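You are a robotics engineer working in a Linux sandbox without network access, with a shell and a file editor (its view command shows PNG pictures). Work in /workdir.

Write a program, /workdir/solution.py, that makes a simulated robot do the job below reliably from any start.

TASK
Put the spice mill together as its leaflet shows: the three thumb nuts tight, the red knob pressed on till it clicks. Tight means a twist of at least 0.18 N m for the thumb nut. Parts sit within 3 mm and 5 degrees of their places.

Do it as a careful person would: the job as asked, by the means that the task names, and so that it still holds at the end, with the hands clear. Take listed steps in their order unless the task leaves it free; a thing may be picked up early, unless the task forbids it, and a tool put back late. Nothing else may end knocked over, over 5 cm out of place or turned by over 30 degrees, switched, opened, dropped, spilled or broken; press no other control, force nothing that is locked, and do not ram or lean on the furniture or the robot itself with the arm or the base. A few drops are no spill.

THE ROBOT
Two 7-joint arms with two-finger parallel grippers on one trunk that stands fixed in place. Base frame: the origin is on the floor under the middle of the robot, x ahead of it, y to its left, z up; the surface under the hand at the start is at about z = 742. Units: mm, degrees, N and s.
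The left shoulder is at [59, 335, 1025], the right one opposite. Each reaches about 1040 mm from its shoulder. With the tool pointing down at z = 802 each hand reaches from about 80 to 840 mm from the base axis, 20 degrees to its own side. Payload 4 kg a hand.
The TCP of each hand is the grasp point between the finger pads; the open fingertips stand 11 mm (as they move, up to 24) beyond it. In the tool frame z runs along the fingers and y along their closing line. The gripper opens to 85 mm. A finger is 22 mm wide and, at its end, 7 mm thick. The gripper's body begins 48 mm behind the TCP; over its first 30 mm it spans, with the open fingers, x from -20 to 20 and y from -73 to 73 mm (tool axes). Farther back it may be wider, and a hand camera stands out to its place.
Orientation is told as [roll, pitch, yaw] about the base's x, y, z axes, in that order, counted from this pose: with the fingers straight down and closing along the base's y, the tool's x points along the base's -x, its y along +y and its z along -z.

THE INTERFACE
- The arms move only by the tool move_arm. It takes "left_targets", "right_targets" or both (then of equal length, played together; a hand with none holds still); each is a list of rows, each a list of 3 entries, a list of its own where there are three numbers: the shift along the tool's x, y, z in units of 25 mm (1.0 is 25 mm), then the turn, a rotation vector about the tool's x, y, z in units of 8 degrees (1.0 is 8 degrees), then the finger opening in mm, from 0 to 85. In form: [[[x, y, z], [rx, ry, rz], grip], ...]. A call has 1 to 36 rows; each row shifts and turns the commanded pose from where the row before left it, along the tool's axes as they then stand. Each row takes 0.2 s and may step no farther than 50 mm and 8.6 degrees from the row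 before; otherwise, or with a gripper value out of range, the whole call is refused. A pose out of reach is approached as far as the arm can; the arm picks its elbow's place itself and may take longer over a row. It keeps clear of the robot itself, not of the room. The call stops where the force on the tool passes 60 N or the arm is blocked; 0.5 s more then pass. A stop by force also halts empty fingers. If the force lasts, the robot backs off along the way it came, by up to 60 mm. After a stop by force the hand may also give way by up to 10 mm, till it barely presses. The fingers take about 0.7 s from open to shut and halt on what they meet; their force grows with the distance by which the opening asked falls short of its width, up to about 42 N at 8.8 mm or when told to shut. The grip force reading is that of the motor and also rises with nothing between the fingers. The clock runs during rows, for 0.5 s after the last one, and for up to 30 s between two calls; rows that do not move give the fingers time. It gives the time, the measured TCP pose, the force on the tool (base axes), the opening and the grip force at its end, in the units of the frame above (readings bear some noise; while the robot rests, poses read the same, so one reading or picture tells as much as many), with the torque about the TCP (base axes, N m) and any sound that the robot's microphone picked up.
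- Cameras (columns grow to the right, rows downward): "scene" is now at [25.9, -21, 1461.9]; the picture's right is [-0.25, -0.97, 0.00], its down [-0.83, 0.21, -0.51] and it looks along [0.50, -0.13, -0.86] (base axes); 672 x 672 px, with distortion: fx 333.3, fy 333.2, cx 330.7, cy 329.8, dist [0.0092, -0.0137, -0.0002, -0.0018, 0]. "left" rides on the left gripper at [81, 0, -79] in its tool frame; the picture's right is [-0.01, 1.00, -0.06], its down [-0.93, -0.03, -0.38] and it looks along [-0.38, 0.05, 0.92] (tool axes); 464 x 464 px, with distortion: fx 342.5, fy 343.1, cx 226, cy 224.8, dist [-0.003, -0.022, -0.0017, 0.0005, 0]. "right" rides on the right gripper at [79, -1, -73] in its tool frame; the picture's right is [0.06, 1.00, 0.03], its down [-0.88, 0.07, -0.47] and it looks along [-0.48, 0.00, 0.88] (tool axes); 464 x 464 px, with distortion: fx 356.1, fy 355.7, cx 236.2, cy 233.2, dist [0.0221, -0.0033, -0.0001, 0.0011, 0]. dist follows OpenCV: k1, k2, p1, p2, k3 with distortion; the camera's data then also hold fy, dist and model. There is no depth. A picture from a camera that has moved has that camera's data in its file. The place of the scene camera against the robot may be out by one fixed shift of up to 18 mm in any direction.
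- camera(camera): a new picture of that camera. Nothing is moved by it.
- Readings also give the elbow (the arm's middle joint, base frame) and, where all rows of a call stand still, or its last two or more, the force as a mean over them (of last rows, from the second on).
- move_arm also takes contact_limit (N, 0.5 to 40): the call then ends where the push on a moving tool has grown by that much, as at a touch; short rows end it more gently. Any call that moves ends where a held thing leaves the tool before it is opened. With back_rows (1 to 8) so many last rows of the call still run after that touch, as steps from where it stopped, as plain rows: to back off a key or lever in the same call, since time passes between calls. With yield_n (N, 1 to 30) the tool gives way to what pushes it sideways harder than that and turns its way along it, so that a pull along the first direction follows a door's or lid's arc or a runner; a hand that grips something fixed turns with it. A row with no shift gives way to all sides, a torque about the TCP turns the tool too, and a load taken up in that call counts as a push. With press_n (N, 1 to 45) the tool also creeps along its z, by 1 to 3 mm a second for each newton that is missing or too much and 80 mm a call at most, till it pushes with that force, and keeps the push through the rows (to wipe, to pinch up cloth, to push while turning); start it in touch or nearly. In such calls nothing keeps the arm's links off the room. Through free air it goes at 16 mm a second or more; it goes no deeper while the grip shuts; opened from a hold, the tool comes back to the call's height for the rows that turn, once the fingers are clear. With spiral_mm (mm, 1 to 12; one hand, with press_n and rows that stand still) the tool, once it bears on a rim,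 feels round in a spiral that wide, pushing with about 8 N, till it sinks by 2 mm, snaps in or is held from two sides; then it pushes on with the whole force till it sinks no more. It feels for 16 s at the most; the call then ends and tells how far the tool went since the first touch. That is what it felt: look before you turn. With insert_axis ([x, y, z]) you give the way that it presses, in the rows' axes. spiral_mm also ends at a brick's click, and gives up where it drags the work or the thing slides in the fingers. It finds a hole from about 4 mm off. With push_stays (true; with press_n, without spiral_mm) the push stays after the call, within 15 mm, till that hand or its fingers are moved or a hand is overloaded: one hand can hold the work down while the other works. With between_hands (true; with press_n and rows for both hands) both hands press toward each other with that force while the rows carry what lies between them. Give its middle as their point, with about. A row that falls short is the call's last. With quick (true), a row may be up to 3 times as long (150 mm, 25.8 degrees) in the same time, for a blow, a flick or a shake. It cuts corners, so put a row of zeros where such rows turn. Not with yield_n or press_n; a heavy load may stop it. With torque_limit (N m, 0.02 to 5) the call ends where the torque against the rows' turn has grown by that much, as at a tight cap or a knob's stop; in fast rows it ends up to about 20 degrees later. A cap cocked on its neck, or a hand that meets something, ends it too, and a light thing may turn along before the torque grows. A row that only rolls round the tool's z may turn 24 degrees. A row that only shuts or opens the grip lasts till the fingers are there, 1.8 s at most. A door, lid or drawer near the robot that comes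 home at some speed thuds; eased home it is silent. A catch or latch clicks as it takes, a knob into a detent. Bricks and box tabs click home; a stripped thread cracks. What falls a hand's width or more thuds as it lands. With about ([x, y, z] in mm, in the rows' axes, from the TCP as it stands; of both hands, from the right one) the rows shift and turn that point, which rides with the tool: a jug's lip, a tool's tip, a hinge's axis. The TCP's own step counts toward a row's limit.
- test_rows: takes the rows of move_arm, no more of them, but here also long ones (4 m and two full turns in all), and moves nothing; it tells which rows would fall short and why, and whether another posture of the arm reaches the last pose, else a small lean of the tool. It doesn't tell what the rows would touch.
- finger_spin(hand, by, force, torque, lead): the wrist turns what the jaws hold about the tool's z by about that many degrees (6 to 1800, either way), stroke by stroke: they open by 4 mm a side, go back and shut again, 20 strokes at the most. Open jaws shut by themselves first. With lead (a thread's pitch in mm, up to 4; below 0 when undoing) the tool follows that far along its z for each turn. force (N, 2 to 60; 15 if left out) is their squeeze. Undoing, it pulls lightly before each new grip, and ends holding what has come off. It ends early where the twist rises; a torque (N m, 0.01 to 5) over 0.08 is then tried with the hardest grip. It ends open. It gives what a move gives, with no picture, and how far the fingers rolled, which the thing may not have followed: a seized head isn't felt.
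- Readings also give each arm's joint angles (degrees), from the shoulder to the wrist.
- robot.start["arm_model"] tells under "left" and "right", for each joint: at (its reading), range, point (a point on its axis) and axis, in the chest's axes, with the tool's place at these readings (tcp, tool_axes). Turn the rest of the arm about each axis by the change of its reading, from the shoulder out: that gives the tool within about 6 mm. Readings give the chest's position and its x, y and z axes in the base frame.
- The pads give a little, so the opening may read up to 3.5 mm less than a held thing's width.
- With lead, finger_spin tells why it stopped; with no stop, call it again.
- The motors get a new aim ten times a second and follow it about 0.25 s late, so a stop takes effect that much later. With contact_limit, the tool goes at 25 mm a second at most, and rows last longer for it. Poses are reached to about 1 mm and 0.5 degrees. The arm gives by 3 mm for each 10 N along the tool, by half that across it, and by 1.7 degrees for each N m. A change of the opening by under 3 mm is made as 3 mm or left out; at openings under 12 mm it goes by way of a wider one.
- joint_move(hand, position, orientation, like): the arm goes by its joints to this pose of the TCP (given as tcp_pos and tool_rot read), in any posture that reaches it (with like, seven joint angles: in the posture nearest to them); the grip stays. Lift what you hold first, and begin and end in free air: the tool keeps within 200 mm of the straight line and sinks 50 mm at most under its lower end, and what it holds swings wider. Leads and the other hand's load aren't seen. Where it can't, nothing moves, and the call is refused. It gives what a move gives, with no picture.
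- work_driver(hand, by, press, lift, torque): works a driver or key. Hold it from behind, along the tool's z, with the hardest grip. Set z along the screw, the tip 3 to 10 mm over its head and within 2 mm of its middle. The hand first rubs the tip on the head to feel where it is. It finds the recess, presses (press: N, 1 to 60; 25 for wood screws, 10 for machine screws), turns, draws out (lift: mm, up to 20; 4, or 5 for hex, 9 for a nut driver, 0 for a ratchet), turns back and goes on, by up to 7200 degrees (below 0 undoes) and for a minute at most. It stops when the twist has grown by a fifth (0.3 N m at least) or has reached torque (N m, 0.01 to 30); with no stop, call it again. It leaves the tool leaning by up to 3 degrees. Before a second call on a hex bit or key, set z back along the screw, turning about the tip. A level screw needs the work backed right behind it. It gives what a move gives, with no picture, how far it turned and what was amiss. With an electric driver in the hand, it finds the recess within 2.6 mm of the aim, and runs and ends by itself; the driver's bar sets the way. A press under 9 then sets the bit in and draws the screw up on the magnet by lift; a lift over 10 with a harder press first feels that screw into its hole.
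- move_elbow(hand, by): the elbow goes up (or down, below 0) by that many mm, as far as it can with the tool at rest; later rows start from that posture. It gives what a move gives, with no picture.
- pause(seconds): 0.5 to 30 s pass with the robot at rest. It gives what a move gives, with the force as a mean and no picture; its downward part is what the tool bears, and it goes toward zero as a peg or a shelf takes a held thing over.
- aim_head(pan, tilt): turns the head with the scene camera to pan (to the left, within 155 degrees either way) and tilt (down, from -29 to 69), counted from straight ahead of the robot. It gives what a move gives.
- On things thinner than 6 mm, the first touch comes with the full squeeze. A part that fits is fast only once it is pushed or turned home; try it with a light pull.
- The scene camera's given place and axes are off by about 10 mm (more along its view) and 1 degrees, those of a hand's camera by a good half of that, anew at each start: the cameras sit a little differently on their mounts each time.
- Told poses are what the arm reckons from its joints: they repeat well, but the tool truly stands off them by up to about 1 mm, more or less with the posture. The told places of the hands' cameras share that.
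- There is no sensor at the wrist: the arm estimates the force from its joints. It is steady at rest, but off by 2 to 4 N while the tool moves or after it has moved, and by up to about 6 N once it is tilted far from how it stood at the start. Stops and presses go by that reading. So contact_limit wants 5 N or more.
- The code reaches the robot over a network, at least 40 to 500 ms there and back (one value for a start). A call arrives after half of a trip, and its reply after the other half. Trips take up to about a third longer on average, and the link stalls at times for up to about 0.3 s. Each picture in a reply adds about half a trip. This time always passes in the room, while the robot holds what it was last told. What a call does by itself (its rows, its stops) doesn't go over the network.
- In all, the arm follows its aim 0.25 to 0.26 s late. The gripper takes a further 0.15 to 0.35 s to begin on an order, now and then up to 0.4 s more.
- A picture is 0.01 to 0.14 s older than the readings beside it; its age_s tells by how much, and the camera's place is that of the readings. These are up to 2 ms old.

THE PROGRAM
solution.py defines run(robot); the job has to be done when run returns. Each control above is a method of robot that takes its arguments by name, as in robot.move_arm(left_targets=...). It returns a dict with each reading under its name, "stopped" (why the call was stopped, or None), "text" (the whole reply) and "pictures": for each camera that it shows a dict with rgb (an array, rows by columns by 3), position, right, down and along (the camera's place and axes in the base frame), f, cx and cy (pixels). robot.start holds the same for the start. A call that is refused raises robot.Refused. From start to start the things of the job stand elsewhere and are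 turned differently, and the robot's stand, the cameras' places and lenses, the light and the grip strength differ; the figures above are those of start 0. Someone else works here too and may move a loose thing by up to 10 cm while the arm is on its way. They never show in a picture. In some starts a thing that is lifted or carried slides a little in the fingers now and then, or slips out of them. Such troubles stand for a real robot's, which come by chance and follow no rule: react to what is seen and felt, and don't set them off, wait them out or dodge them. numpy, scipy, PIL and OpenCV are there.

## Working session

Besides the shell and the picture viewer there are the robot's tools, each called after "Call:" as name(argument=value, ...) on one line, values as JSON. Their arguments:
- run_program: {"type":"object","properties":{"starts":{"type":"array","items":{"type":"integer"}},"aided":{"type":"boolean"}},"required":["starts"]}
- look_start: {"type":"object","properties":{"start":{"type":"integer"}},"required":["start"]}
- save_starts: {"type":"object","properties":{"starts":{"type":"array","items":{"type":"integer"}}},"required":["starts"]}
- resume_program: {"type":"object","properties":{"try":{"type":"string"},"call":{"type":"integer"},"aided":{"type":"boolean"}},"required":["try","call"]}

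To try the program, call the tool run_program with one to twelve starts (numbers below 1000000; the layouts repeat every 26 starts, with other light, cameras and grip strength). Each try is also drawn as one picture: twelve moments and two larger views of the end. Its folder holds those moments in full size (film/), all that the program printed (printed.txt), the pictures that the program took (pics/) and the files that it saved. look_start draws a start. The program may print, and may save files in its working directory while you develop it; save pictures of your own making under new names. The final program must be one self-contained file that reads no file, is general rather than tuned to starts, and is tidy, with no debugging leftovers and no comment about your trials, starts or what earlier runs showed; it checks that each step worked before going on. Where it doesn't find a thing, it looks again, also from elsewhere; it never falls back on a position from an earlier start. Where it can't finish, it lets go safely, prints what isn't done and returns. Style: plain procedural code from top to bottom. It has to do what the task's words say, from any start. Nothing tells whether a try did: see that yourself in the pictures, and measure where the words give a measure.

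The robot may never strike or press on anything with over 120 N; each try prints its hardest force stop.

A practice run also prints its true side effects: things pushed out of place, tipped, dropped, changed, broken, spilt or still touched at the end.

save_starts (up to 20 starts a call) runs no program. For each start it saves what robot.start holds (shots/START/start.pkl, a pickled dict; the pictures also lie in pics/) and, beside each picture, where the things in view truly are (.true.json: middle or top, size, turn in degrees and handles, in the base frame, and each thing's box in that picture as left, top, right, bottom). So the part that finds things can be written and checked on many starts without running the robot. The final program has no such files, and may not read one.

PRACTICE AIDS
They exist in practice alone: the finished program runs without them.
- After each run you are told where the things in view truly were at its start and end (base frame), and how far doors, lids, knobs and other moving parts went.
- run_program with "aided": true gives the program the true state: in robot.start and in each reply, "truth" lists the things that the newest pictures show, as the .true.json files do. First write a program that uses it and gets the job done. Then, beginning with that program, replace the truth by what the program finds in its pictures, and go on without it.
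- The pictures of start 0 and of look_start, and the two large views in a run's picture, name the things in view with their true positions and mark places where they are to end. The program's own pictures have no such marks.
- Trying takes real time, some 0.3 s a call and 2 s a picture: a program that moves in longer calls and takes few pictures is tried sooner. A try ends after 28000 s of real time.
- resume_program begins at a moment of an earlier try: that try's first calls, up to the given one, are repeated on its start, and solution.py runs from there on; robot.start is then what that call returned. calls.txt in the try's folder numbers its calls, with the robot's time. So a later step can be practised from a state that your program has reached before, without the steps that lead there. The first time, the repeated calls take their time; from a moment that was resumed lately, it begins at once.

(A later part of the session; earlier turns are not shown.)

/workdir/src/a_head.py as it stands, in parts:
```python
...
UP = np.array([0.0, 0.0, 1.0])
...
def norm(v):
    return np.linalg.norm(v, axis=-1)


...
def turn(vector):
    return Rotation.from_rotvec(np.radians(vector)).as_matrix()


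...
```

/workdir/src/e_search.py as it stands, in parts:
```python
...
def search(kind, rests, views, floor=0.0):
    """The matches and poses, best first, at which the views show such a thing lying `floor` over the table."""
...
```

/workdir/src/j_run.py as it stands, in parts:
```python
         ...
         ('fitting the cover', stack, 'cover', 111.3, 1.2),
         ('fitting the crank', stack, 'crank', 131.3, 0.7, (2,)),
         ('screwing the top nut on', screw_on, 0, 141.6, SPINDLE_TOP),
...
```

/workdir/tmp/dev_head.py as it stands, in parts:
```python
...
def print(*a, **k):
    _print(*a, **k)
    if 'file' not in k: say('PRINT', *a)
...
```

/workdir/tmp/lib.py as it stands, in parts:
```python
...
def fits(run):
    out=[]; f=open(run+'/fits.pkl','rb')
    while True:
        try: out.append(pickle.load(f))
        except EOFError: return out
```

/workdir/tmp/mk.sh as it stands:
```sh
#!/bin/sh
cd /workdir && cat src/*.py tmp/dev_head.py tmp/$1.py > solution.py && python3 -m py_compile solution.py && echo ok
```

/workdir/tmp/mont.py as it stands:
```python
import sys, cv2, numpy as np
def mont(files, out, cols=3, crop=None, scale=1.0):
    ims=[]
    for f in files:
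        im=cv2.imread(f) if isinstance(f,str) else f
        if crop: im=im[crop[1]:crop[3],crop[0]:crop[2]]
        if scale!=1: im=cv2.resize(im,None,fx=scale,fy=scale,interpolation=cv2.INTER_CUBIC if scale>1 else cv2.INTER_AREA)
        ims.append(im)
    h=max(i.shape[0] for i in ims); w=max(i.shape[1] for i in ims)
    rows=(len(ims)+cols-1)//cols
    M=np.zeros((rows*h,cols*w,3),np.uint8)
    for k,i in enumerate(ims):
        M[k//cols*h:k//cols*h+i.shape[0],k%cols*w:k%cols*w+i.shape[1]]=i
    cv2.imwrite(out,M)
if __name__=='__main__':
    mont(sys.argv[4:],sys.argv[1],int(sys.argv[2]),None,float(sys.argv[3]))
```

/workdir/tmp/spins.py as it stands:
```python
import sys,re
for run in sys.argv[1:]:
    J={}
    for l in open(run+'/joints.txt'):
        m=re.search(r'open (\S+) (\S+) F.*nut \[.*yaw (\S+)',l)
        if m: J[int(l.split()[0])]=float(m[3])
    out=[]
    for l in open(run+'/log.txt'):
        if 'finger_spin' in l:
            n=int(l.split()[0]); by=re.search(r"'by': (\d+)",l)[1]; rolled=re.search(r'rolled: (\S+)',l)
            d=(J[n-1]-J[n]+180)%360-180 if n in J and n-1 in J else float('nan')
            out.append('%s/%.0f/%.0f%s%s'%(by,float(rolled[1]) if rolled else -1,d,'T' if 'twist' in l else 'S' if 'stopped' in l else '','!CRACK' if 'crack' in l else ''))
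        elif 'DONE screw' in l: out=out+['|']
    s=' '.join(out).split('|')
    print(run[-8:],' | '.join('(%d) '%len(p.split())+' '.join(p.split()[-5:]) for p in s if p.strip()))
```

```bash
cd /workdir && cat tmp/t8.py; python3 tmp/t8.py crank runs/027_start{0,3,2,4,8,11} | cut -c1-900
```

```text
exec(open('/workdir/tmp/lib.py').read())
for run in sys.argv[2:]:
    print(run); last=None
    for f in fits(run):
        b=[t for t in f['truth'] if t['name'].endswith('body')]
        r=[t for t in f['truth'] if t['name'].endswith(sys.argv[1])]
        if not b or not r: continue
        b=b[0]; s=sum(b['size'])/464; R=turn(b['yaw']*UP); o=np.array(b['centre'])-s*R@(0,-10,77)
        for t in r:
            p=np.round((np.array(t['centre'])-o)@R/s,1)
            if norm(p[:2])<100 and p[2]>40 and (last is None or (p!=last).any()): print('  ',f['n'],f['who'],f['kind'],p,t['centre'],b['centre'],'yaw',wrap(t['yaw']-b['yaw']),t['tilt']); last=p
runs/027_start0
   162 measure_hold crank [ 63.    2.  211.3] [609.0, -101.0, 946.0] [587.0, -43.0, 816.0] yaw 2.0 1
   164 measure_hold crank [ 38.7   1.  175.2] [604.0, -78.0, 911.0] [587.0, -43.0, 816.0] yaw 3.0 0
   169 gap_of crank [ 39.5  -0.2 136.9] [603.0, -79.0, 874.0] [587.0, -43.0, 816.0] yaw 0.0 10
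   192 gap_of nut [ 39.5  -0.2 138. ] [603.0, -79.0, 875.0] [587.0, -43.0, 816.0] yaw 0.0 8
   193 gap_of nut [ 39.3  -1.2 143.1] [602.0, -79.0, 880.0] [587.0, -43.0, 816.0] yaw -1.0 0
runs/027_start3
   156 measure_hold crank [ 14.4   1.6 206.8] [532.0, 102.0, 950.0] [518.0, 89.0, 816.0] yaw 2.0 0
   158 measure_hold crank [ 38.7   1.9 172.9] [557.0, 104.0, 915.0] [518.0, 89.0, 816.0] yaw 1.0 0
   163 gap_of crank [ 40.5  -0.2 137.1] [559.0, 102.0, 878.0] [518.0, 89.0, 816.0] yaw 0.0 10
   191 gap_of nut [ 39.5  -1.1 140. ] [558.0, 101.0, 881.0] [518.0, 89.0, 816.0] yaw -2.0 4
   192 gap_of nut [ 39.5  -1.1 141.9] [558.0, 101.0, 883.0] [518.0, 89.0, 816.0] yaw -3.0 0
runs/027_start2
   140 measure_hold crank [ 14.3   0.4 205.7] [500.0, 129.0, 950.0] [484.0, 119.0, 813.0] yaw 2.0 0
   142 measure_hold crank [ 38.8   0.2 172.8] [526.0, 127.0, 915.0] [484.0, 119.0, 813.0] yaw 2.0 0
   147 gap_of crank [ 39.8   0.3 137.1] [527.0, 127.0, 877.0] [484.0, 119.0, 813.0] yaw 0.0 10
   167 gap_of nut [ 39.   -1.6 141.8] [526.0, 125.0, 882.0] [484.0, 119.0, 813.0] yaw -3.0 0
   168 gap_of nut [ 39.   -1.6 142.7] [526.0, 125.0, 883.0] [484.0, 119.0, 813.0] yaw -3.0 0
runs/027_start4
   140 measure_hold crank [ 66.3   3.5 212.3] [415.0, -93.0, 948.0] [477.0, -77.0, 820.0] yaw 3.0 0
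   142 measure_hold crank [ 39.8   1.7 174.2] [440.0, -90.0, 912.0] [477.0, -77.0, 820.0] yaw 2.0 0
   147 gap_of crank [ 40.8   0.6 137.2] [439.0, -89.0, 877.0] [477.0, -77.0, 820.0] yaw 1.0 10
   171 gap_of nut [ 40.7  -1.5 141.5] [439.0, -87.0, 881.0] [477.0, -77.0, 820.0] yaw -2.0 2
   172 gap_of nut [ 39.6  -1.5 142.5] [440.0, -87.0, 882.0] [477.0, -77.0, 820.0] yaw -2.0 0
runs/027_start8
   166 measure_hold crank [ 16.6  -0.1 206.4] [659.0, -169.0, 968.0] [651.0, -150.0, 830.0] yaw 2.0 0
   168 measure_hold crank [ 40.2   0.4 173.5] [656.0, -194.0, 933.0] [651.0, -150.0, 830.0] yaw 2.0 1
   173 gap_of crank [ 40.3  -0.5 137.9] [655.0, -194.0, 895.0] [651.0, -150.0, 830.0] yaw 0.0 10
   193 gap_of nut [ 39.4  -0.7 143.6] [655.0, -193.0, 901.0] [651.0, -150.0, 830.0] yaw -2.0 0
runs/027_start11
   185 measure_hold crank [ 63.6   3.2 204.7] [517.0, -30.0, 948.0] [583.0, -21.0, 817.0] yaw 2.0 4
   187 measure_hold crank [ 39.2   2.5 170.6] [542.0, -31.0, 913.0] [583.0, -21.0, 817.0] yaw 3.0 4
   192 gap_of crank [ 40.4  -0.3 137.4] [541.0, -28.0, 879.0] [583.0, -21.0, 817.0] yaw 0.0 10
   224 gap_of nut [ 39.5  -1.4 139.4] [542.0, -27.0, 881.0] [583.0, -21.0, 817.0] yaw -2.0 5
   225 gap_of nut [ 38.5  -1.4 142.3] [543.0, -27.0, 884.0] [583.0, -21.0, 817.0] yaw -3.0 0
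```

```bash
cd /workdir && sed -i "s/131.3, 0.7, (2,))/131.3, 0.7, (0,))/" src/j_run.py && sh tmp/mk.sh full && tail -4 tmp/mem.txt | cut -c1-150; sort -k3 -n tmp/mem.txt | tail -1 | cut -c1-150
```

```text
ok
bash: line 189: setsid: command not found
bash: line 189: setsid: command not found
```

Call:
run_program(starts=[9,6,4,1,5,7,10,12], aided=true)

```text
start 9: the program ran to its end; ended at 1681 s after 652 calls; force stops 0; side effects: none; picture: runs/028_start9/film.png
truly, at the start (base frame, mm): spice mill body middle [693.0, 35.0, 825.0], turned -98.0 degrees; mill drawer middle [820.0, 15.0, 763.0], turned 174.0 degrees; grinding ring middle [450.0, 337.0, 755.0], turned -35.0 degrees; grinding cone middle [633.0, 209.0, 761.0], turned 106.0 degrees; brass hopper middle [703.0, -313.0, 774.0], turned 138.0 degrees; spindle sleeve middle [515.0, 227.0, 766.0], turned -29.0 degrees; hopper cover middle [574.0, 278.0, 755.0], turned 83.0 degrees; crank middle [641.0, -208.0, 757.0], turned 40.0 degrees; thumb nut middle [590.0, -81.0, 753.0], turned 58.0 degrees; thumb nut middle [566.0, -295.0, 753.0], turned -109.0 degrees; thumb nut middle [827.0, -211.0, 753.0], turned -70.0 degrees; crank knob middle [549.0, 117.0, 758.0], turned -1.0 degrees; red napkin middle [693.0, 465.0, 770.0], its own corners [[730.0, 562.0, 747.0], [668.0, 492.0, 746.0], [692.0, 351.0, 746.0], [743.0, 511.0, 746.0]], 17% lying open
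truly, at the end (base frame, mm): spice mill body middle [617.0, 53.0, 825.0], turned -96.0 degrees; mill drawer middle [614.0, 53.0, 771.0], turned -96.0 degrees; brass hopper middle [628.0, 51.0, 838.0], turned 83.0 degrees; hopper cover middle [628.0, 52.0, 870.0], turned 152.0 degrees; crank middle [622.0, 11.0, 893.0], turned -98.0 degrees; thumb nut middle [635.0, 121.0, 822.0], turned 59.0 degrees; thumb nut middle [619.0, -18.0, 822.0], turned 58.0 degrees; thumb nut middle [627.0, 51.0, 900.0], turned 140.0 degrees; crank knob middle [615.0, -31.0, 908.0], turned -9.0 degrees; charcoal basket middle [555.0, -709.0, 770.0], turned -65.0 degrees; red napkin middle [693.0, 465.0, 770.0], its own corners [[730.0, 562.0, 747.0], [668.0, 492.0, 746.0], [692.0, 351.0, 746.0], [743.0, 511.0, 746.0]], 17% lying open; pepper skewer middle [747.0, -696.0, 760.0], turned -34.0 degrees
Setback: the body is not in the fingers
The mill is put together: the three nuts are tight and the knob has clicked.

start 6: the program ran to its end; ended at 1982 s after 679 calls; force stops 0; side effects: none; picture: runs/028_start6/film.png
truly, at the start (base frame, mm): spice mill body middle [630.0, -9.0, 813.0], turned -86.0 degrees; mill drawer middle [363.0, 261.0, 752.0], turned -134.0 degrees; grinding ring middle [510.0, 24.0, 744.0], turned -45.0 degrees; grinding cone middle [544.0, 211.0, 750.0], turned 52.0 degrees; brass hopper middle [742.0, -271.0, 763.0], turned -70.0 degrees; spindle sleeve middle [722.0, 164.0, 755.0], turned 116.0 degrees; hopper cover middle [650.0, 271.0, 744.0], turned -133.0 degrees; crank middle [753.0, 36.0, 746.0], turned -78.0 degrees; thumb nut middle [741.0, -120.0, 742.0], turned -77.0 degrees; thumb nut middle [479.0, 101.0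, 742.0], turned 160.0 degrees; thumb nut middle [512.0, -46.0, 742.0], turned -39.0 degrees; crank knob middle [627.0, 191.0, 747.0], turned 146.0 degrees; red napkin middle [648.0, 442.0, 759.0], its own corners [[685.0, 539.0, 736.0], [622.0, 469.0, 735.0], [647.0, 328.0, 735.0], [698.0, 488.0, 735.0]], 17% lying open
truly, at the end (base frame, mm): spice mill body middle [625.0, -137.0, 813.0], turned -88.0 degrees; mill drawer middle [622.0, -138.0, 760.0], turned -89.0 degrees; brass hopper middle [635.0, -138.0, 826.0], turned -88.0 degrees; hopper cover middle [635.0, -137.0, 858.0], turned -113.0 degrees; crank middle [634.0, -177.0, 881.0], turned -91.0 degrees; thumb nut middle [635.0, -137.0, 887.0], turned 125.0 degrees; thumb nut middle [637.0, -206.0, 810.0], turned -126.0 degrees; thumb nut middle [633.0, -68.0, 810.0], turned 72.0 degrees; crank knob middle [633.0, -219.0, 895.0], turned -12.0 degrees; red napkin middle [648.0, 442.0, 759.0], its own corners [[685.0, 539.0, 736.0], [622.0, 469.0, 735.0], [647.0, 328.0, 735.0], [698.0, 488.0, 735.0]], 17% lying open; charcoal basket middle [520.0, -769.0, 760.0], turned -84.0 degrees; pepper skewer middle [711.0, -692.0, 750.0], turned -86.0 degrees; mince skewer middle [697.0, -733.0, 750.0], turned -84.0 degrees; oblong plate middle [697.0, -733.0, 737.0], turned -84.0 degrees; chicken skewer middle [702.0, -780.0, 750.0], turned -84.0 degrees
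Setback: the knob is no longer where it was
The mill is put together: the three nuts are tight and the knob has clicked.

start 4: the program ran to its end; ended at 1667 s after 620 calls; force stops 0; side effects: none; picture: runs/028_start4/film.png
truly, at the start (base frame, mm): spice mill body middle [477.0, -76.0, 820.0], turned -176.0 degrees; mill drawer middle [439.0, 53.0, 763.0], turned 101.0 degrees; grinding ring middle [535.0, -357.0, 755.0], turned 141.0 degrees; grinding cone middle [717.0, 125.0, 761.0], turned 7.0 degrees; brass hopper middle [622.0, -362.0, 773.0], turned 60.0 degrees; spindle sleeve middle [656.0, -219.0, 766.0], turned 116.0 degrees; hopper cover middle [572.0, 164.0, 756.0], turned 155.0 degrees; crank middle [448.0, -292.0, 757.0], turned -155.0 degrees; thumb nut middle [729.0, -128.0, 754.0], turned -94.0 degrees; thumb nut middle [505.0, -194.0, 754.0], turned -49.0 degrees; thumb nut middle [599.0, -149.0, 754.0], turned -128.0 degrees; crank knob middle [475.0, 151.0, 758.0], turned -69.0 degrees; red napkin middle [648.0, 316.0, 772.0], its own corners [[695.0, 409.0, 748.0], [625.0, 346.0, 747.0], [635.0, 203.0, 747.0], [702.0, 357.0, 747.0]], 17% lying open
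truly, at the end (base frame, mm): spice mill body middle [475.0, -76.0, 820.0], turned -177.0 degrees; mill drawer middle [474.0, -73.0, 771.0], turned -177.0 degrees; brass hopper middle [474.0, -85.0, 831.0], turned -177.0 degrees; hopper cover middle [475.0, -86.0, 861.0], turned 172.0 degrees; crank middle [438.0, -86.0, 882.0], turned -179.0 degrees; thumb nut middle [475.0, -85.0, 887.0], turned -98.0 degrees; thumb nut middle [412.0, -89.0, 817.0], turned -129.0 degrees; thumb nut middle [538.0, -81.0, 817.0], turned -136.0 degrees; crank knob middle [400.0, -87.0, 895.0], turned 31.0 degrees; red napkin middle [648.0, 316.0, 772.0], its own corners [[695.0, 409.0, 748.0], [625.0, 346.0, 747.0], [635.0, 203.0, 747.0], [702.0, 357.0, 747.0]], 17% lying open; charcoal basket middle [388.0, -818.0, 772.0], turned -62.0 degrees; pepper skewer middle [620.0, -816.0, 761.0], turned -99.0 degrees
Setback: the crank is no longer where it was
The mill is put together: the three nuts are tight and the knob has clicked.

start 1: the program ran to its end; ended at 1887 s after 707 calls; force stops 0; side effects: none; picture: runs/028_start1/film.png
truly, at the start (base frame, mm): spice mill body middle [720.0, 88.0, 810.0], turned 2.0 degrees; mill drawer middle [587.0, 338.0, 754.0], turned 105.0 degrees; grinding ring middle [613.0, -322.0, 747.0], turned -21.0 degrees; grinding cone middle [450.0, 28.0, 753.0], turned -68.0 degrees; brass hopper middle [713.0, -89.0, 764.0], turned -4.0 degrees; spindle sleeve middle [672.0, 194.0, 757.0], turned -34.0 degrees; hopper cover middle [628.0, 245.0, 747.0], turned 134.0 degrees; crank middle [532.0, -149.0, 749.0], turned -140.0 degrees; thumb nut middle [657.0, -260.0, 745.0], turned 12.0 degrees; thumb nut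 middle [764.0, -157.0, 745.0], turned 30.0 degrees; thumb nut middle [537.0, 55.0, 745.0], turned -77.0 degrees; crank knob middle [767.0, 209.0, 750.0], turned 14.0 degrees
truly, at the end (base frame, mm): spice mill body middle [586.0, 93.0, 810.0], turned 4.0 degrees; mill drawer middle [587.0, 90.0, 762.0], turned 4.0 degrees; brass hopper middle [585.0, 102.0, 821.0], turned 4.0 degrees; hopper cover middle [586.0, 101.0, 850.0], turned 153.0 degrees; crank middle [622.0, 103.0, 870.0], turned 2.0 degrees; thumb nut middle [647.0, 106.0, 807.0], turned 14.0 degrees; thumb nut middle [586.0, 102.0, 876.0], turned -135.0 degrees; thumb nut middle [524.0, 98.0, 807.0], turned 87.0 degrees; crank knob middle [659.0, 104.0, 883.0], turned 92.0 degrees; red napkin middle [706.0, 473.0, 763.0], its own corners [[744.0, 570.0, 740.0], [681.0, 501.0, 739.0], [704.0, 360.0, 739.0], [756.0, 519.0, 739.0]], 17% lying open; charcoal basket middle [565.0, -736.0, 764.0], turned -84.0 degrees; pepper skewer middle [717.0, -650.0, 754.0], turned -80.0 degrees; mince skewer middle [725.0, -697.0, 754.0], turned -80.0 degrees; oblong plate middle [725.0, -697.0, 742.0], turned -80.0 degrees; chicken skewer middle [747.0, -750.0, 754.0], turned -84.0 degrees
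Setback: the left hand did not get where it should: stopped in row 5 (left hand): the held thing left the tool; the commanded pose is now the measured one
Setback: the left hand did not get where it should: stopped in row 13 (left hand): the held thing left the tool; the commanded pose is now the measured one
The mill is put together: the three nuts are tight and the knob has clicked.

start 5: the program ran to its end; ended at 2067 s after 667 calls; force stops 0; side effects: none; picture: runs/028_start5/film.png
truly, at the start (base frame, mm): spice mill body middle [687.0, -89.0, 827.0], turned 81.0 degrees; mill drawer middle [606.0, 121.0, 765.0], turned -95.0 degrees; grinding ring middle [516.0, -91.0, 757.0], turned -91.0 degrees; grinding cone middle [797.0, -158.0, 763.0], turned 119.0 degrees; brass hopper middle [383.0, -212.0, 776.0], turned -135.0 degrees; spindle sleeve middle [832.0, 38.0, 768.0], turned 19.0 degrees; hopper cover middle [720.0, 76.0, 758.0], turned -136.0 degrees; crank middle [747.0, -365.0, 759.0], turned 100.0 degrees; thumb nut middle [642.0, -244.0, 755.0], turned -39.0 degrees; thumb nut middle [575.0, 273.0, 755.0], turned 118.0 degrees; thumb nut middle [559.0, -282.0, 755.0], turned 179.0 degrees; crank knob middle [677.0, 207.0, 760.0], turned -154.0 degrees; red napkin middle [773.0, 358.0, 773.0], its own corners [[824.0, 448.0, 749.0], [752.0, 389.0, 748.0], [754.0, 246.0, 748.0], [829.0, 396.0, 748.0]], 17% lying open
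truly, at the end (base frame, mm): spice mill body middle [547.0, -111.0, 827.0], turned 67.0 degrees; mill drawer middle [549.0, -112.0, 773.0], turned 67.0 degrees; brass hopper middle [538.0, -107.0, 839.0], turned -113.0 degrees; hopper cover middle [537.0, -107.0, 871.0], turned -159.0 degrees; crank middle [554.0, -71.0, 894.0], turned 64.0 degrees; thumb nut middle [563.0, -44.0, 824.0], turned 126.0 degrees; thumb nut middle [537.0, -107.0, 900.0], turned 57.0 degrees; thumb nut middle [511.0, -171.0, 824.0], turned -17.0 degrees; crank knob middle [572.0, -34.0, 908.0], turned 64.0 degrees; charcoal basket middle [483.0, -760.0, 773.0], turned -82.0 degrees; pepper skewer middle [634.0, -805.0, 763.0], turned -49.0 degrees; red napkin middle [773.0, 358.0, 773.0], its own corners [[824.0, 448.0, 749.0], [752.0, 389.0, 748.0], [754.0, 246.0, 748.0], [829.0, 396.0, 748.0]], 17% lying open
The mill is put together: the three nuts are tight and the knob has clicked.

start 7: the program ran to its end; ended at 1542 s after 595 calls; force stops 0; side effects: none; picture: runs/028_start7/film.png
truly, at the start (base frame, mm): spice mill body middle [705.0, 24.0, 806.0], turned 165.0 degrees; mill drawer middle [493.0, -44.0, 748.0], turned -69.0 degrees; grinding ring middle [620.0, -288.0, 740.0], turned -105.0 degrees; grinding cone middle [680.0, -146.0, 746.0], turned -172.0 degrees; brass hopper middle [790.0, -285.0, 758.0], turned -117.0 degrees; spindle sleeve middle [770.0, 111.0, 751.0], turned -23.0 degrees; hopper cover middle [726.0, 193.0, 740.0], turned -81.0 degrees; crank middle [501.0, -222.0, 742.0], turned -68.0 degrees; thumb nut middle [628.0, -226.0, 738.0], turned -100.0 degrees; thumb nut middle [626.0, -89.0, 738.0], turned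 -63.0 degrees; thumb nut middle [545.0, 177.0, 738.0], turned -145.0 degrees; crank knob middle [501.0, 63.0, 743.0], turned 81.0 degrees
truly, at the end (base frame, mm): spice mill body middle [591.0, 65.0, 806.0], turned 167.0 degrees; brass hopper middle [589.0, 55.0, 818.0], turned -13.0 degrees; hopper cover middle [589.0, 55.0, 849.0], turned -139.0 degrees; crank middle [552.0, 66.0, 870.0], turned 165.0 degrees; thumb nut middle [589.0, 56.0, 876.0], turned 36.0 degrees; thumb nut middle [525.0, 70.0, 803.0], turned 117.0 degrees; thumb nut middle [653.0, 42.0, 803.0], turned -116.0 degrees; crank knob middle [514.0, 76.0, 884.0], turned 134.0 degrees; red napkin middle [720.0, 403.0, 756.0], its own corners [[766.0, 496.0, 733.0], [697.0, 432.0, 732.0], [708.0, 290.0, 732.0], [774.0, 444.0, 732.0]], 17% lying open; charcoal basket middle [469.0, -820.0, 755.0], turned -105.0 degrees; pepper skewer middle [674.0, -761.0, 746.0], turned -95.0 degrees; mince skewer middle [669.0, -809.0, 746.0], turned -95.0 degrees; oblong plate middle [669.0, -809.0, 734.0], turned -95.0 degrees
The mill is put together: the three nuts are tight and the knob has clicked.

start 10: the program ran to its end; ended at 1737 s after 655 calls; force stops 0; side effects: none; picture: runs/028_start10/film.png
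truly, at the start (base frame, mm): spice mill body middle [674.0, -140.0, 817.0], turned 81.0 degrees; mill drawer middle [546.0, 20.0, 758.0], turned -93.0 degrees; grinding ring middle [629.0, 102.0, 750.0], turned -93.0 degrees; grinding cone middle [715.0, 41.0, 756.0], turned -153.0 degrees; brass hopper middle [650.0, -428.0, 769.0], turned 14.0 degrees; spindle sleeve middle [749.0, 141.0, 761.0], turned -11.0 degrees; hopper cover middle [542.0, -177.0, 751.0], turned -73.0 degrees; crank middle [506.0, -406.0, 752.0], turned 83.0 degrees; thumb nut middle [631.0, -269.0, 748.0], turned -44.0 degrees; thumb nut middle [467.0, -301.0, 748.0], turned -52.0 degrees; thumb nut middle [581.0, -254.0, 748.0], turned -46.0 degrees; crank knob middle [454.0, -110.0, 753.0], turned 73.0 degrees; red napkin middle [662.0, 348.0, 766.0], its own corners [[710.0, 440.0, 743.0], [640.0, 378.0, 742.0], [646.0, 236.0, 742.0], [716.0, 388.0, 742.0]], 17% lying open
truly, at the end (base frame, mm): spice mill body middle [557.0, -124.0, 817.0], turned 78.0 degrees; brass hopper middle [547.0, -122.0, 829.0], turned 78.0 degrees; hopper cover middle [548.0, -123.0, 860.0], turned -10.0 degrees; crank middle [556.0, -85.0, 881.0], turned 76.0 degrees; thumb nut middle [561.0, -58.0, 814.0], turned -15.0 degrees; thumb nut middle [547.0, -122.0, 887.0], turned -56.0 degrees; thumb nut middle [533.0, -186.0, 814.0], turned -140.0 degrees; crank knob middle [566.0, -47.0, 895.0], turned 166.0 degrees; red napkin middle [662.0, 348.0, 766.0], its own corners [[710.0, 440.0, 743.0], [640.0, 378.0, 742.0], [646.0, 236.0, 742.0], [716.0, 388.0, 742.0]], 17% lying open; pepper skewer middle [570.0, -758.0, 756.0], turned -87.0 degrees; mince skewer middle [572.0, -806.0, 756.0], turned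 -87.0 degrees; oblong plate middle [572.0, -806.0, 745.0], turned -87.0 degrees; chicken skewer middle [575.0, -854.0, 756.0], turned -87.0 degrees; charcoal basket middle [375.0, -855.0, 767.0], turned -112.0 degrees
The mill is put together: the three nuts are tight and the knob has clicked.

start 12: the program ran to its end; ended at 1823 s after 761 calls; force stops 0; side effects: none; picture: runs/028_start12/film.png
truly, at the start (base frame, mm): spice mill body middle [685.0, -140.0, 829.0], turned -92.0 degrees; mill drawer middle [523.0, 2.0, 766.0], turned -112.0 degrees; grinding ring middle [409.0, -330.0, 757.0], turned 169.0 degrees; grinding cone middle [727.0, 60.0, 763.0], turned 109.0 degrees; brass hopper middle [681.0, -350.0, 777.0], turned 177.0 degrees; spindle sleeve middle [535.0, 62.0, 769.0], turned -114.0 degrees; hopper cover middle [677.0, 101.0, 758.0], turned -97.0 degrees; crank middle [555.0, -143.0, 759.0], turned -119.0 degrees; thumb nut middle [627.0, 27.0, 755.0], turned 56.0 degrees; thumb nut middle [380.0, 38.0, 755.0], turned -59.0 degrees; thumb nut middle [470.0, -175.0, 755.0], turned -60.0 degrees; crank knob middle [718.0, 185.0, 760.0], turned 39.0 degrees; red napkin middle [712.0, 327.0, 772.0], its own corners [[763.0, 417.0, 749.0], [691.0, 358.0, 748.0], [694.0, 215.0, 748.0], [768.0, 365.0, 748.0]], 17% lying open
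truly, at the end (base frame, mm): spice mill body middle [657.0, -191.0, 829.0], turned -94.0 degrees; mill drawer middle [654.0, -192.0, 774.0], turned -94.0 degrees; brass hopper middle [668.0, -192.0, 842.0], turned 85.0 degrees; hopper cover middle [668.0, -192.0, 875.0], turned -149.0 degrees; crank middle [664.0, -233.0, 899.0], turned -97.0 degrees; thumb nut middle [668.0, -192.0, 905.0], turned -83.0 degrees; thumb nut middle [663.0, -263.0, 826.0], turned 116.0 degrees; thumb nut middle [673.0, -121.0, 826.0], turned 158.0 degrees; crank knob middle [659.0, -276.0, 913.0], turned 38.0 degrees; pepper skewer middle [561.0, -796.0, 762.0], turned -79.0 degrees; red napkin middle [712.0, 327.0, 772.0], its own corners [[763.0, 417.0, 749.0], [691.0, 358.0, 748.0], [694.0, 215.0, 748.0], [768.0, 365.0, 748.0]], 17% lying open; charcoal basket middle [402.0, -851.0, 771.0], turned -92.0 degrees; mince skewer middle [582.0, -841.0, 762.0], turned -92.0 degrees; oblong plate middle [582.0, -841.0, 751.0], turned -92.0 degrees
Setback: the right hand did not get where it should: stopped in row 7 (right hand): the held thing left the tool; the commanded pose is now the measured one
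Setback: the nut is not in the fingers
Setback: the right hand did not get where it should: stopped in row 5 (right hand): the held thing left the tool; the commanded pose is now the measured one
The mill is put together: the three nuts are tight and the knob has clicked.
```

```bash
cd /workdir && cat > tmp/chk.py <<'EOF'
exec(open('/workdir/tmp/lib.py').read())
import re
GOOD={'drawer':[(0,-13,25)],'ring':[(0,0,70.5)],'cone':[(0,0,76.5)],'sleeve':[(0,0,111.5)],'hopper':[(0,0,89)],'cover':[(0,0,120.4)],'crank':[(39.5,0,142.5)],'nut':[(67,0,74),(-67,0,74),(0,0,148.5)],'knob':[(80,-2,156)]}
for run in sys.argv[1:]:
    last={}
    for f in fits(run):
        b=[t for t in f['truth'] if t['name'].endswith('body')]
        if not b: continue
        b=b[0]; s=sum(b['size'])/464; R=turn(b['yaw']*UP); o=np.array(b['centre'])-s*R@(0,-10,77)
        for t in f['truth']:
            k=t['name'].split()[-1]
            if k in GOOD:
                p=(np.array(t['centre'])-o)@R/s; i=int(np.argmin([norm(p-g) for g in GOOD[k]]))
                if k!='nut' or norm(p-GOOD[k][i])<15: last[k,i]=(p-GOOD[k][i],t['tilt'])
    for l in open(run+'/log.txt'):
        m=re.search(r'END .*?(\w+) \[(.*)\] (\S+) (\S+)',l)
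        if m:
            k=m[1]; p=np.array(m[2].split(),float); i=int(np.argmin([norm(p-g) for g in GOOD[k]])); last[k,i]=(p-GOOD[k][i],float(m[4]))
    print(run[5:],'s%.2f'%s,len(last),' '.join('%s %.1f%s'%(k[:3],norm(d),'' if norm(d)<2.2 and t<2 else ' !%s t%s'%(d.round(1),t)) for (k,i),(d,t) in sorted(last.items(),key=lambda e:list(GOOD).index(e[0][0]))))
EOF
python3 tmp/chk.py runs/027_start{0,3,2,4,8,11} runs/028_*; python3 tmp/spins.py runs/028_*
```

```text
027_start0 s0.97 11 dra 0.6 rin 0.7 con 0.8 sle 0.9 hop 0.8 cov 0.6 cra 1.4 nut 0.6 nut 0.2 nut 0.7 kno 1.1
027_start3 s1.03 11 dra 0.4 rin 0.8 con 0.6 sle 0.8 hop 0.8 cov 1.5 cra 1.3 nut 1.0 nut 1.0 nut 0.5 kno 2.1
027_start2 s1.06 11 dra 1.3 rin 0.4 con 0.7 sle 0.7 hop 1.3 cov 1.3 cra 1.7 nut 1.0 nut 1.0 nut 0.7 kno 1.6
027_start4 s0.95 11 dra 0.9 rin 0.7 con 0.9 sle 0.8 hop 1.7 cov 0.7 cra 1.5 nut 0.8 nut 0.3 nut 1.0 kno 0.6
027_start8 s1.07 11 dra 0.6 rin 1.1 con 0.9 sle 1.3 hop 1.3 cov 1.0 cra 1.3 nut 0.6 nut 0.7 nut 1.0 kno 1.1
027_start11 s1.03 11 dra 1.0 rin 1.4 con 0.9 sle 0.9 hop 0.8 cov 0.9 cra 1.7 nut 0.1 nut 0.5 nut 0.8 kno 1.5
028_start1 s0.92 11 dra 0.9 rin 0.7 con 0.7 sle 0.5 hop 0.5 cov 1.4 cra 2.0 nut 0.4 nut 0.7 nut 0.8 kno 1.6
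028_start10 s0.98 11 dra 1.5 rin 0.6 con 1.2 sle 1.2 hop 0.5 cov 1.3 cra 1.0 nut 0.8 nut 0.2 nut 0.4 kno 1.4
028_start12 s1.06 11 dra 1.1 rin 1.0 con 1.4 sle 0.7 hop 0.6 cov 0.6 cra 1.0 nut 0.6 nut 0.7 nut 0.7 kno 0.7
028_start4 s0.95 11 dra 0.9 rin 0.9 con 1.0 sle 0.8 hop 1.8 cov 0.9 cra 1.5 nut 1.5 nut 0.3 nut 1.0 kno 0.6
028_start5 s1.02 11 dra 1.1 rin 0.8 con 0.7 sle 1.0 hop 0.5 cov 0.7 cra 1.3 nut 0.9 nut 1.3 nut 0.6 kno 1.6
028_start6 s1.02 11 dra 0.9 rin 0.8 con 1.3 sle 1.4 hop 1.5 cov 0.7 cra 2.8 ![-0.1 -2.6  0.9] t0.0 nut 0.2 nut 1.0 nut 0.9 kno 3.2 ![ 0.3 -3.   1.1] t0.0
028_start7 s0.97 11 dra 1.5 rin 0.6 con 0.7 sle 0.7 hop 0.7 cov 0.9 cra 2.0 nut 1.3 nut 0.3 nut 0.6 kno 1.7
028_start9 s1.04 11 dra 0.3 rin 1.3 con 0.6 sle 0.7 hop 1.2 cov 0.6 cra 1.0 nut 0.4 nut 1.2 nut 1.2 kno 1.8
8_start1 (5) 70/70/6 40/11/0T 40/2/0T 70/70/1 40/2/0T | (3) 70/30/6T 40/22/0T 40/21/1T | (4) 116/116/7 40/2/0T 40/2/0T 116/1/0T | (11) 116/116/1 40/40/0 40/40/0 116/116/1 40/27/1T
_start10 (5) 70/70/8 40/2/0T 40/2/0T 70/70/1 40/2/0T | (3) 70/21/6T 40/2/0T 40/2/0T | (3) 116/17/8T 40/17/0T 40/15/0T | (5) 116/116/2 40/2/0T 40/2/0T 116/116/1 40/2/0T
_start12 (3) 70/2/5T 40/0/1T 40/21/1T | (3) 70/1/6T 40/1/2T 40/2/1T | (4) 116/116/9 40/21/1T 40/1/0T 116/1/0T | (3) 116/1/0T 40/2/1T 40/1/0T
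8_start4 (8) 70/11/0T 40/40/1 40/40/0 70/70/0 40/22/1T | (5) 70/70/7 40/15/0T 40/40/0 70/29/1T 40/17/0T | (3) 116/21/6T 40/2/0T 40/11/0T | (6) 40/18/0T 40/40/1 116/116/0 40/17/1T 40/17/0T
8_start5 (3) 70/2/3T 40/1/1T 40/1/0T | (8) 70/70/0 40/40/1 40/2/0T 70/70/0 40/2/0T | (11) 116/116/1 40/40/0 40/40/1 116/116/0 40/2/0T | (8) 116/116/0 40/40/0 40/1/1T 116/116/0 40/1/0T
8_start6 (5) 70/70/2 40/27/0T 40/22/1T 70/70/0 40/0/0T | (5) 70/70/1 40/2/0T 40/2/0T 70/70/1 40/2/0T | (8) 116/116/0 40/40/1 40/40/0 116/116/1 40/2/0T | (5) 116/116/1 40/1/0T 40/2/0T 116/116/1 40/2/0T
8_start7 (4) 70/70/8 40/17/0T 40/21/0T 70/2/0T | (4) 70/2/7T 40/21/2T 40/40/0 70/39/1T | (3) 116/1/7T 40/1/1T 40/1/0T | (3) 116/22/0T 40/15/0T 40/17/1T
8_start9 (5) 70/70/2 40/2/0T 40/1/0T 70/70/1 40/2/0T | (3) 70/2/2T 40/1/1T 40/2/0T | (3) 116/11/2T 40/2/0T 40/2/0T | (4) 116/116/1 40/1/0T 40/2/0T 116/105/1T
```

```bash
cd /workdir && for r in runs/028_*; do echo "== $r"; grep -E "PRINT S|askew|spiral|inspect|out of reach|press_n|heard|thud|sound" $r/log.txt | sed "s/'insert_axis': \[[^]]*\]//; s/stopped in row.*tool;.*//" | cut -c1-250; done
```

```text
== runs/028_start1
 257  510 PRINT Setback: the left hand did not get where it should: 
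 276  552   fit 94 inspect nut 0.67 [ 0.3  -0.02  0.42] [-0. -0.  0.] true [-0.4  0.9  0.9] tilt 0
 276  552   fit 95 inspect nut 0.67 [0.3  0.   0.42] [-0.   -0.    0.01] true [-0.4  0.8  1. ] tilt 0
 276  552   fit 96 inspect nut 0.45 [-0.1   0.01  0.09] [ 0. -0.  0.] true [-0.7  0.7  1.3] tilt 0
 276  552   fit 97 inspect nut 0.46 [-0.09  0.    0.1 ] [ 0. -0.  0.] true [-0.8  0.7  1.3] tilt 0
 276  552 inspect nut 0.67 0.0 true [-0.4  0.9  0.9] tilt 0
 516 1238    > move_arm {'press_n': 8, 'spiral_mm': 3, } the left tool went since the first touch: [-0.6, 0.6, -5.5] | stopped in row 3 (left hand): it sank and bears again, or is held from two sides; the commanded pose is now the measured one [0.2, 
 566 1466 PRINT Setback: the left hand did not get where it should: 
 584 1503   fit 217 inspect knob 0.60 [ 0.16 -0.09  0.29] [ 0.   0.  -0.4] true [ 0.5 -0.8  1.5] tilt 81
 584 1503   fit 218 inspect knob 0.18 [-0.13  0.29 -0.04] [-0.  0. -0.] true [-0.3  5.  -2. ] tilt 81
 584 1503   fit 219 inspect knob 0.18 [-0.15  0.32 -0.03] [-0.  0. -0.] true [-0.2  5.  -2. ] tilt 81
 584 1503   fit 220 inspect knob 0.18 [-0.08 -0.31  0.06] [-0.   -0.   -0.18] true [ 1.8 -1.9  1.9] tilt 81
 584 1503   fit 221 inspect knob 0.15 [-0.22  0.24 -0.02] [0. 0. 0.] true [-2.8  6.4 -2.1] tilt 81
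 584 1503   fit 222 inspect knob 0.17 [ 0.11  0.38 -0.03] [ 0. -0. -0.] true [-2.3  6.2 -2.1] tilt 81
 584 1503 inspect knob 0.6 80.5 true [ 0.5 -0.8  1.5] tilt 81
 614 1561   fit 234 inspect knob 0.57 [-0.33 -0.31  0.33] [ 0.    0.   -0.02] true [-0.8  0.1  1.4] tilt 81
 614 1561   fit 235 inspect knob 0.18 [-0.12 -0.12 -0.08] [ 0.  0. -0.] true [ 4.2 -2.1 -1.9] tilt 81
 614 1561   fit 236 inspect knob 0.21 [-0.05 -0.05 -0.03] [ 0. -0.  0.] true [ 4.8 -2.1 -2. ] tilt 81
 614 1561   fit 237 inspect knob 0.19 [-0.08 -0.12 -0.03] [ 0.    0.   -0.68] true [-1.5  0.5  2. ] tilt 81
 614 1561   fit 238 inspect knob 0.24 [ 0.49  0.06 -0.  ] [ 0. -0. -0.] true [ 3.8 -1.6 -2.1] tilt 81
 614 1561   fit 239 inspect knob 0.24 [ 0.26 -0.2   0.1 ] [ 0. -0. -0.] true [ 3.5 -1.6 -2.2] tilt 81
 614 1561 inspect knob 0.57 80.5 true [-0.8  0.1  1.4] tilt 81
 665 1668    > move_arm {'press_n': 25} heard: snap [-5.7, 2.0, 24.3]
== runs/028_start10
 566 1470   fit 199 inspect knob 0.64 [ 0.22 -0.49  0.08] [-0.    0.   -0.62] true [ 0.  -0.8  0.7] tilt 81
 566 1470   fit 200 inspect knob 0.18 [-0.25  0.32 -0.08] [-0. -0. -0.] true [ 6.5  1.8 -3.2] tilt 81
 566 1470   fit 201 inspect knob 0.16 [-0.3   0.29 -0.08] [ 0. -0.  0.] true [ 6.4  1.9 -3.2] tilt 81
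 566 1470   fit 202 inspect knob 0.17 [0.15 0.06 0.07] [ 0. -0. -0.] true [ 5.8  1.6 -3.5] tilt 81
 566 1470   fit 203 inspect knob 0.17 [0.17 0.05 0.03] [-0. -0. -0.] true [ 5.8  1.7 -3.5] tilt 81
 566 1470   fit 204 inspect knob 0.17 [-0.06 -0.07 -0.12] [-0.    0.    0.74] true [-1.2 -0.4  1. ] tilt 81
 566 1470 inspect knob 0.64 80.5 true [ 0.  -0.8  0.7] tilt 81
 612 1551    > move_arm {'press_n': 17} heard: snap [-3.0, -3.3, 17.3]
== runs/028_start12
 224  428 PRINT Setback: the right hand did not get where it should: 
 244  463   fit 71 inspect sleeve 0.73 [ 0.3   0.24 -0.32] [ 0.   -0.    0.09] true [-0.2  0.8 -0.3] tilt 90
 244  463   fit 72 inspect sleeve 0.73 [ 0.3   0.24 -0.32] [ 0.   -0.    0.08] true [-0.2  0.8 -0.3] tilt 90
 244  463 inspect sleeve 0.73 90.0 true [-0.2  0.8 -0.3] tilt 90
 281  537   fit 84 inspect sleeve 0.72 [ 0.47  0.38 -0.04] [ 0.    0.   -0.06] true [ 0.3  0.4 -0.5] tilt 90
 281  537   fit 85 inspect sleeve 0.72 [ 0.47  0.38 -0.04] [ 0.    0.   -0.05] true [ 0.3  0.4 -0.5] tilt 90
 281  537 inspect sleeve 0.72 90.0 true [ 0.3  0.4 -0.5] tilt 90
 439  944 PRINT Setback: the nut is not in the fingers
 461  989   fit 157 inspect nut 0.61 [ 0.27 -0.38 -0.1 ] [-0.  0. -0.] true [-0.1  1.  -0.5] tilt 0
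 461  989   fit 158 inspect nut 0.62 [ 0.26 -0.41 -0.12] [-0.  0.  0.] true [-0.2  1.  -0.4] tilt 0
 461  989   fit 159 inspect nut 0.48 [0.23 0.16 0.13] [-0.    0.   -0.01] true [-0.2  1.  -0.8] tilt 0
 461  989   fit 160 inspect nut 0.48 [0.23 0.14 0.12] [-0.    0.   -0.01] true [-0.2  1.1 -0.8] tilt 0
 461  989 inspect nut 0.62 0.0 true [-0.2  1.  -0.4] tilt 0
 473 1013 PRINT Setback: the right hand did not get where it should: 
 491 1044   fit 170 inspect nut 0.73 [ 0.35  0.25 -0.21] [-0.  0. -0.] true [-0.2  0.7 -0.4] tilt 0
 491 1044   fit 171 inspect nut 0.74 [ 0.36  0.25 -0.18] [-0. -0. -0.] true [-0.2  0.7 -0.4] tilt 0
 491 1044   fit 172 inspect nut 0.52 [-0.2   0.2  -0.07] [-0.   -0.   -0.01] true [-0.4  0.9 -0.6] tilt 0
 491 1044   fit 173 inspect nut 0.52 [-0.18  0.19 -0.06] [-0.   -0.   -0.01] true [-0.4  0.9 -0.6] tilt 0
 491 1044   fit 174 inspect nut 0.12 [-0.13 -0.05 -0.16] [-0.  -0.   0.2] true [-4.6 -2.9 -6.4] tilt 0
 491 1044 inspect nut 0.74 0.0 true [-0.2  0.7 -0.4] tilt 0
 716 1682    > move_arm {'press_n': 17} heard: snap [-6.4, 2.6, 16.7]
== runs/028_start4
 401 1032    > move_arm {'press_n': 8, 'spiral_mm': 3, } the left tool went since the first touch: [-2.5, 1.9, -0.3] | stopped in row 3 (left hand): it sank and bears again, or is held from two sides; the commanded pose is now the measured one [-1.1,
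 413 1060 PRINT Setback: the crank is no longer where it was
 431 1110   fit 141 inspect crank 0.62 [ 0.14 -0.08  0.27] [-0.    0.    0.05] true [-0.   1.  -1.2] tilt 0
 431 1110   fit 142 inspect crank 0.51 [ 0.14 -0.1  -0.19] [-0.   -0.    0.28] true [0.8 1.3 4.8] tilt 0
 431 1110   fit 143 inspect crank 0.26 [ 0.18 -0.24 -0.05] [-0.   -0.   -0.31] true [-1.6  0.6  4.5] tilt 0
 431 1110   fit 144 inspect crank 0.27 [ 0.06 -0.38 -0.29] [-0.   -0.    0.06] true [18.2  4.8  4.8] tilt 0
 431 1110   fit 145 inspect crank 0.25 [ 0.22 -0.08  0.28] [0.   0.   0.18] true [ 0.9  1.4 -0.9] tilt 0
 431 1110   fit 146 inspect crank 0.27 [0.54 0.14 0.2 ] [-0.   0.   0.3] true [-19.9  -3.3  -1. ] tilt 0
 431 1110   fit 147 inspect crank 0.16 [ 0.01 -0.3  -0.1 ] [-0.    0.   -0.11] true [-0.9  3.  -0.4] tilt 0
 431 1110   fit 148 inspect crank 0.14 [-0.16  0.06 -0.03] [ 0.   -0.   -0.45] true [-0.1 -2.2 -0.5] tilt 0
 431 1110   fit 149 inspect crank 0.18 [-0.4  -0.07 -0.01] [ 0.  -0.   0.2] true [-5.4 -0.3 -0.4] tilt 0
 431 1110   fit 150 inspect crank 0.12 [-0.28  0.1   0.15] [ 0.   -0.    0.17] true [  2.8 -15.1  -0.7] tilt 0
 431 1110 inspect crank 0.62 0.0 true [-0.   1.  -1.2] tilt 0
 585 1505    > move_arm {'press_n': 25} heard: snap [-2.6, 5.3, 25.2]
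== runs/028_start5
 588 1789   fit 191 inspect knob 0.57 [ 0.23  0.06 -0.19] [ 0.   -0.    0.27] true [-0.1 -0.1 -0.1] tilt 81
 588 1789   fit 192 inspect knob 0.18 [ 0.1   0.08 -0.23] [-0.  0. -0.] true [ 5.6  3.5 -4.5] tilt 81
 588 1789   fit 193 inspect knob 0.17 [ 0.06 -0.15 -0.08] [-0.  0. -0.] true [ 5.7  2.9 -4.7] tilt 81
 588 1789   fit 194 inspect knob 0.19 [-0.24 -0.07 -0.21] [-0.    0.    0.37] true [-0.  -1.  -0.2] tilt 81
 588 1789 inspect knob 0.57 80.5 true [-0.1 -0.1 -0.1] tilt 81
 626 1864    > move_arm {'press_n': 17} heard: snap [-7.3, 5.3, 15.7]
== runs/028_start6
 344  856    > move_arm {'press_n': 8, 'spiral_mm': 3, } the right tool went since the first touch: [-2.7, -1.8, -0.7] | stopped in row 3 (right hand): it sank and bears again, or is held from two sides; the commanded pose is now the measured one [-5
 346  866    > move_arm {'press_n': 8, 'spiral_mm': 3, } the right tool went since the first touch: [-1.7, -0.4, -2.0] [-0.6, 0.3, 8.1]
 586 1709 PRINT Setback: the knob is no longer where it was
 604 1744   fit 215 inspect knob 0.59 [-0.24 -0.29  0.35] [0.   0.   0.25] true [-0.4  0.4  0.5] tilt 82
 604 1744   fit 216 inspect knob 0.16 [-0.43  0.04  0.15] [ 0.    0.   -0.05] true [0.4 3.2 0.8] tilt 82
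 604 1744   fit 217 inspect knob 0.11 [-0.21 -0.04 -0.04] [-0. -0.  0.] true [ 3.7 -4.7 -3.5] tilt 82
 604 1744   fit 218 inspect knob 0.11 [0.13 0.02 0.03] [ 0. -0. -0.] true [ 4.2 -4.4 -3.5] tilt 82
 604 1744 inspect knob 0.59 80.5 true [-0.4  0.4  0.5] tilt 82
 644 1822    > move_arm {'press_n': 17} heard: snap [-7.8, -1.6, 15.3]
== runs/028_start7
 480 1142    > move_arm {'press_n': 8, 'spiral_mm': 3, } the right tool went since the first touch: [-0.2, -0.4, -0.3] | stopped in row 3 (right hand): it sank and bears again, or is held from two sides; the commanded pose is now the measured one [0.
 563 1421    > move_arm {'press_n': 25} heard: snap [-5.5, 5.2, 24.5]
== runs/028_start9
  99  202 PRINT Setback: the body is not in the fingers
 115  229   fit 13 inspect body 0.57 [0.25 0.39 0.29] [ 0.   -0.   -0.01] true [-0.4  0.2  0.1] tilt 0
 115  229 inspect body 0.57 0.0 true [-0.4  0.2  0.1] tilt 0
 614 1496    > move_arm {'press_n': 17} heard: snap [-7.0, -3.2, 14.3]
```

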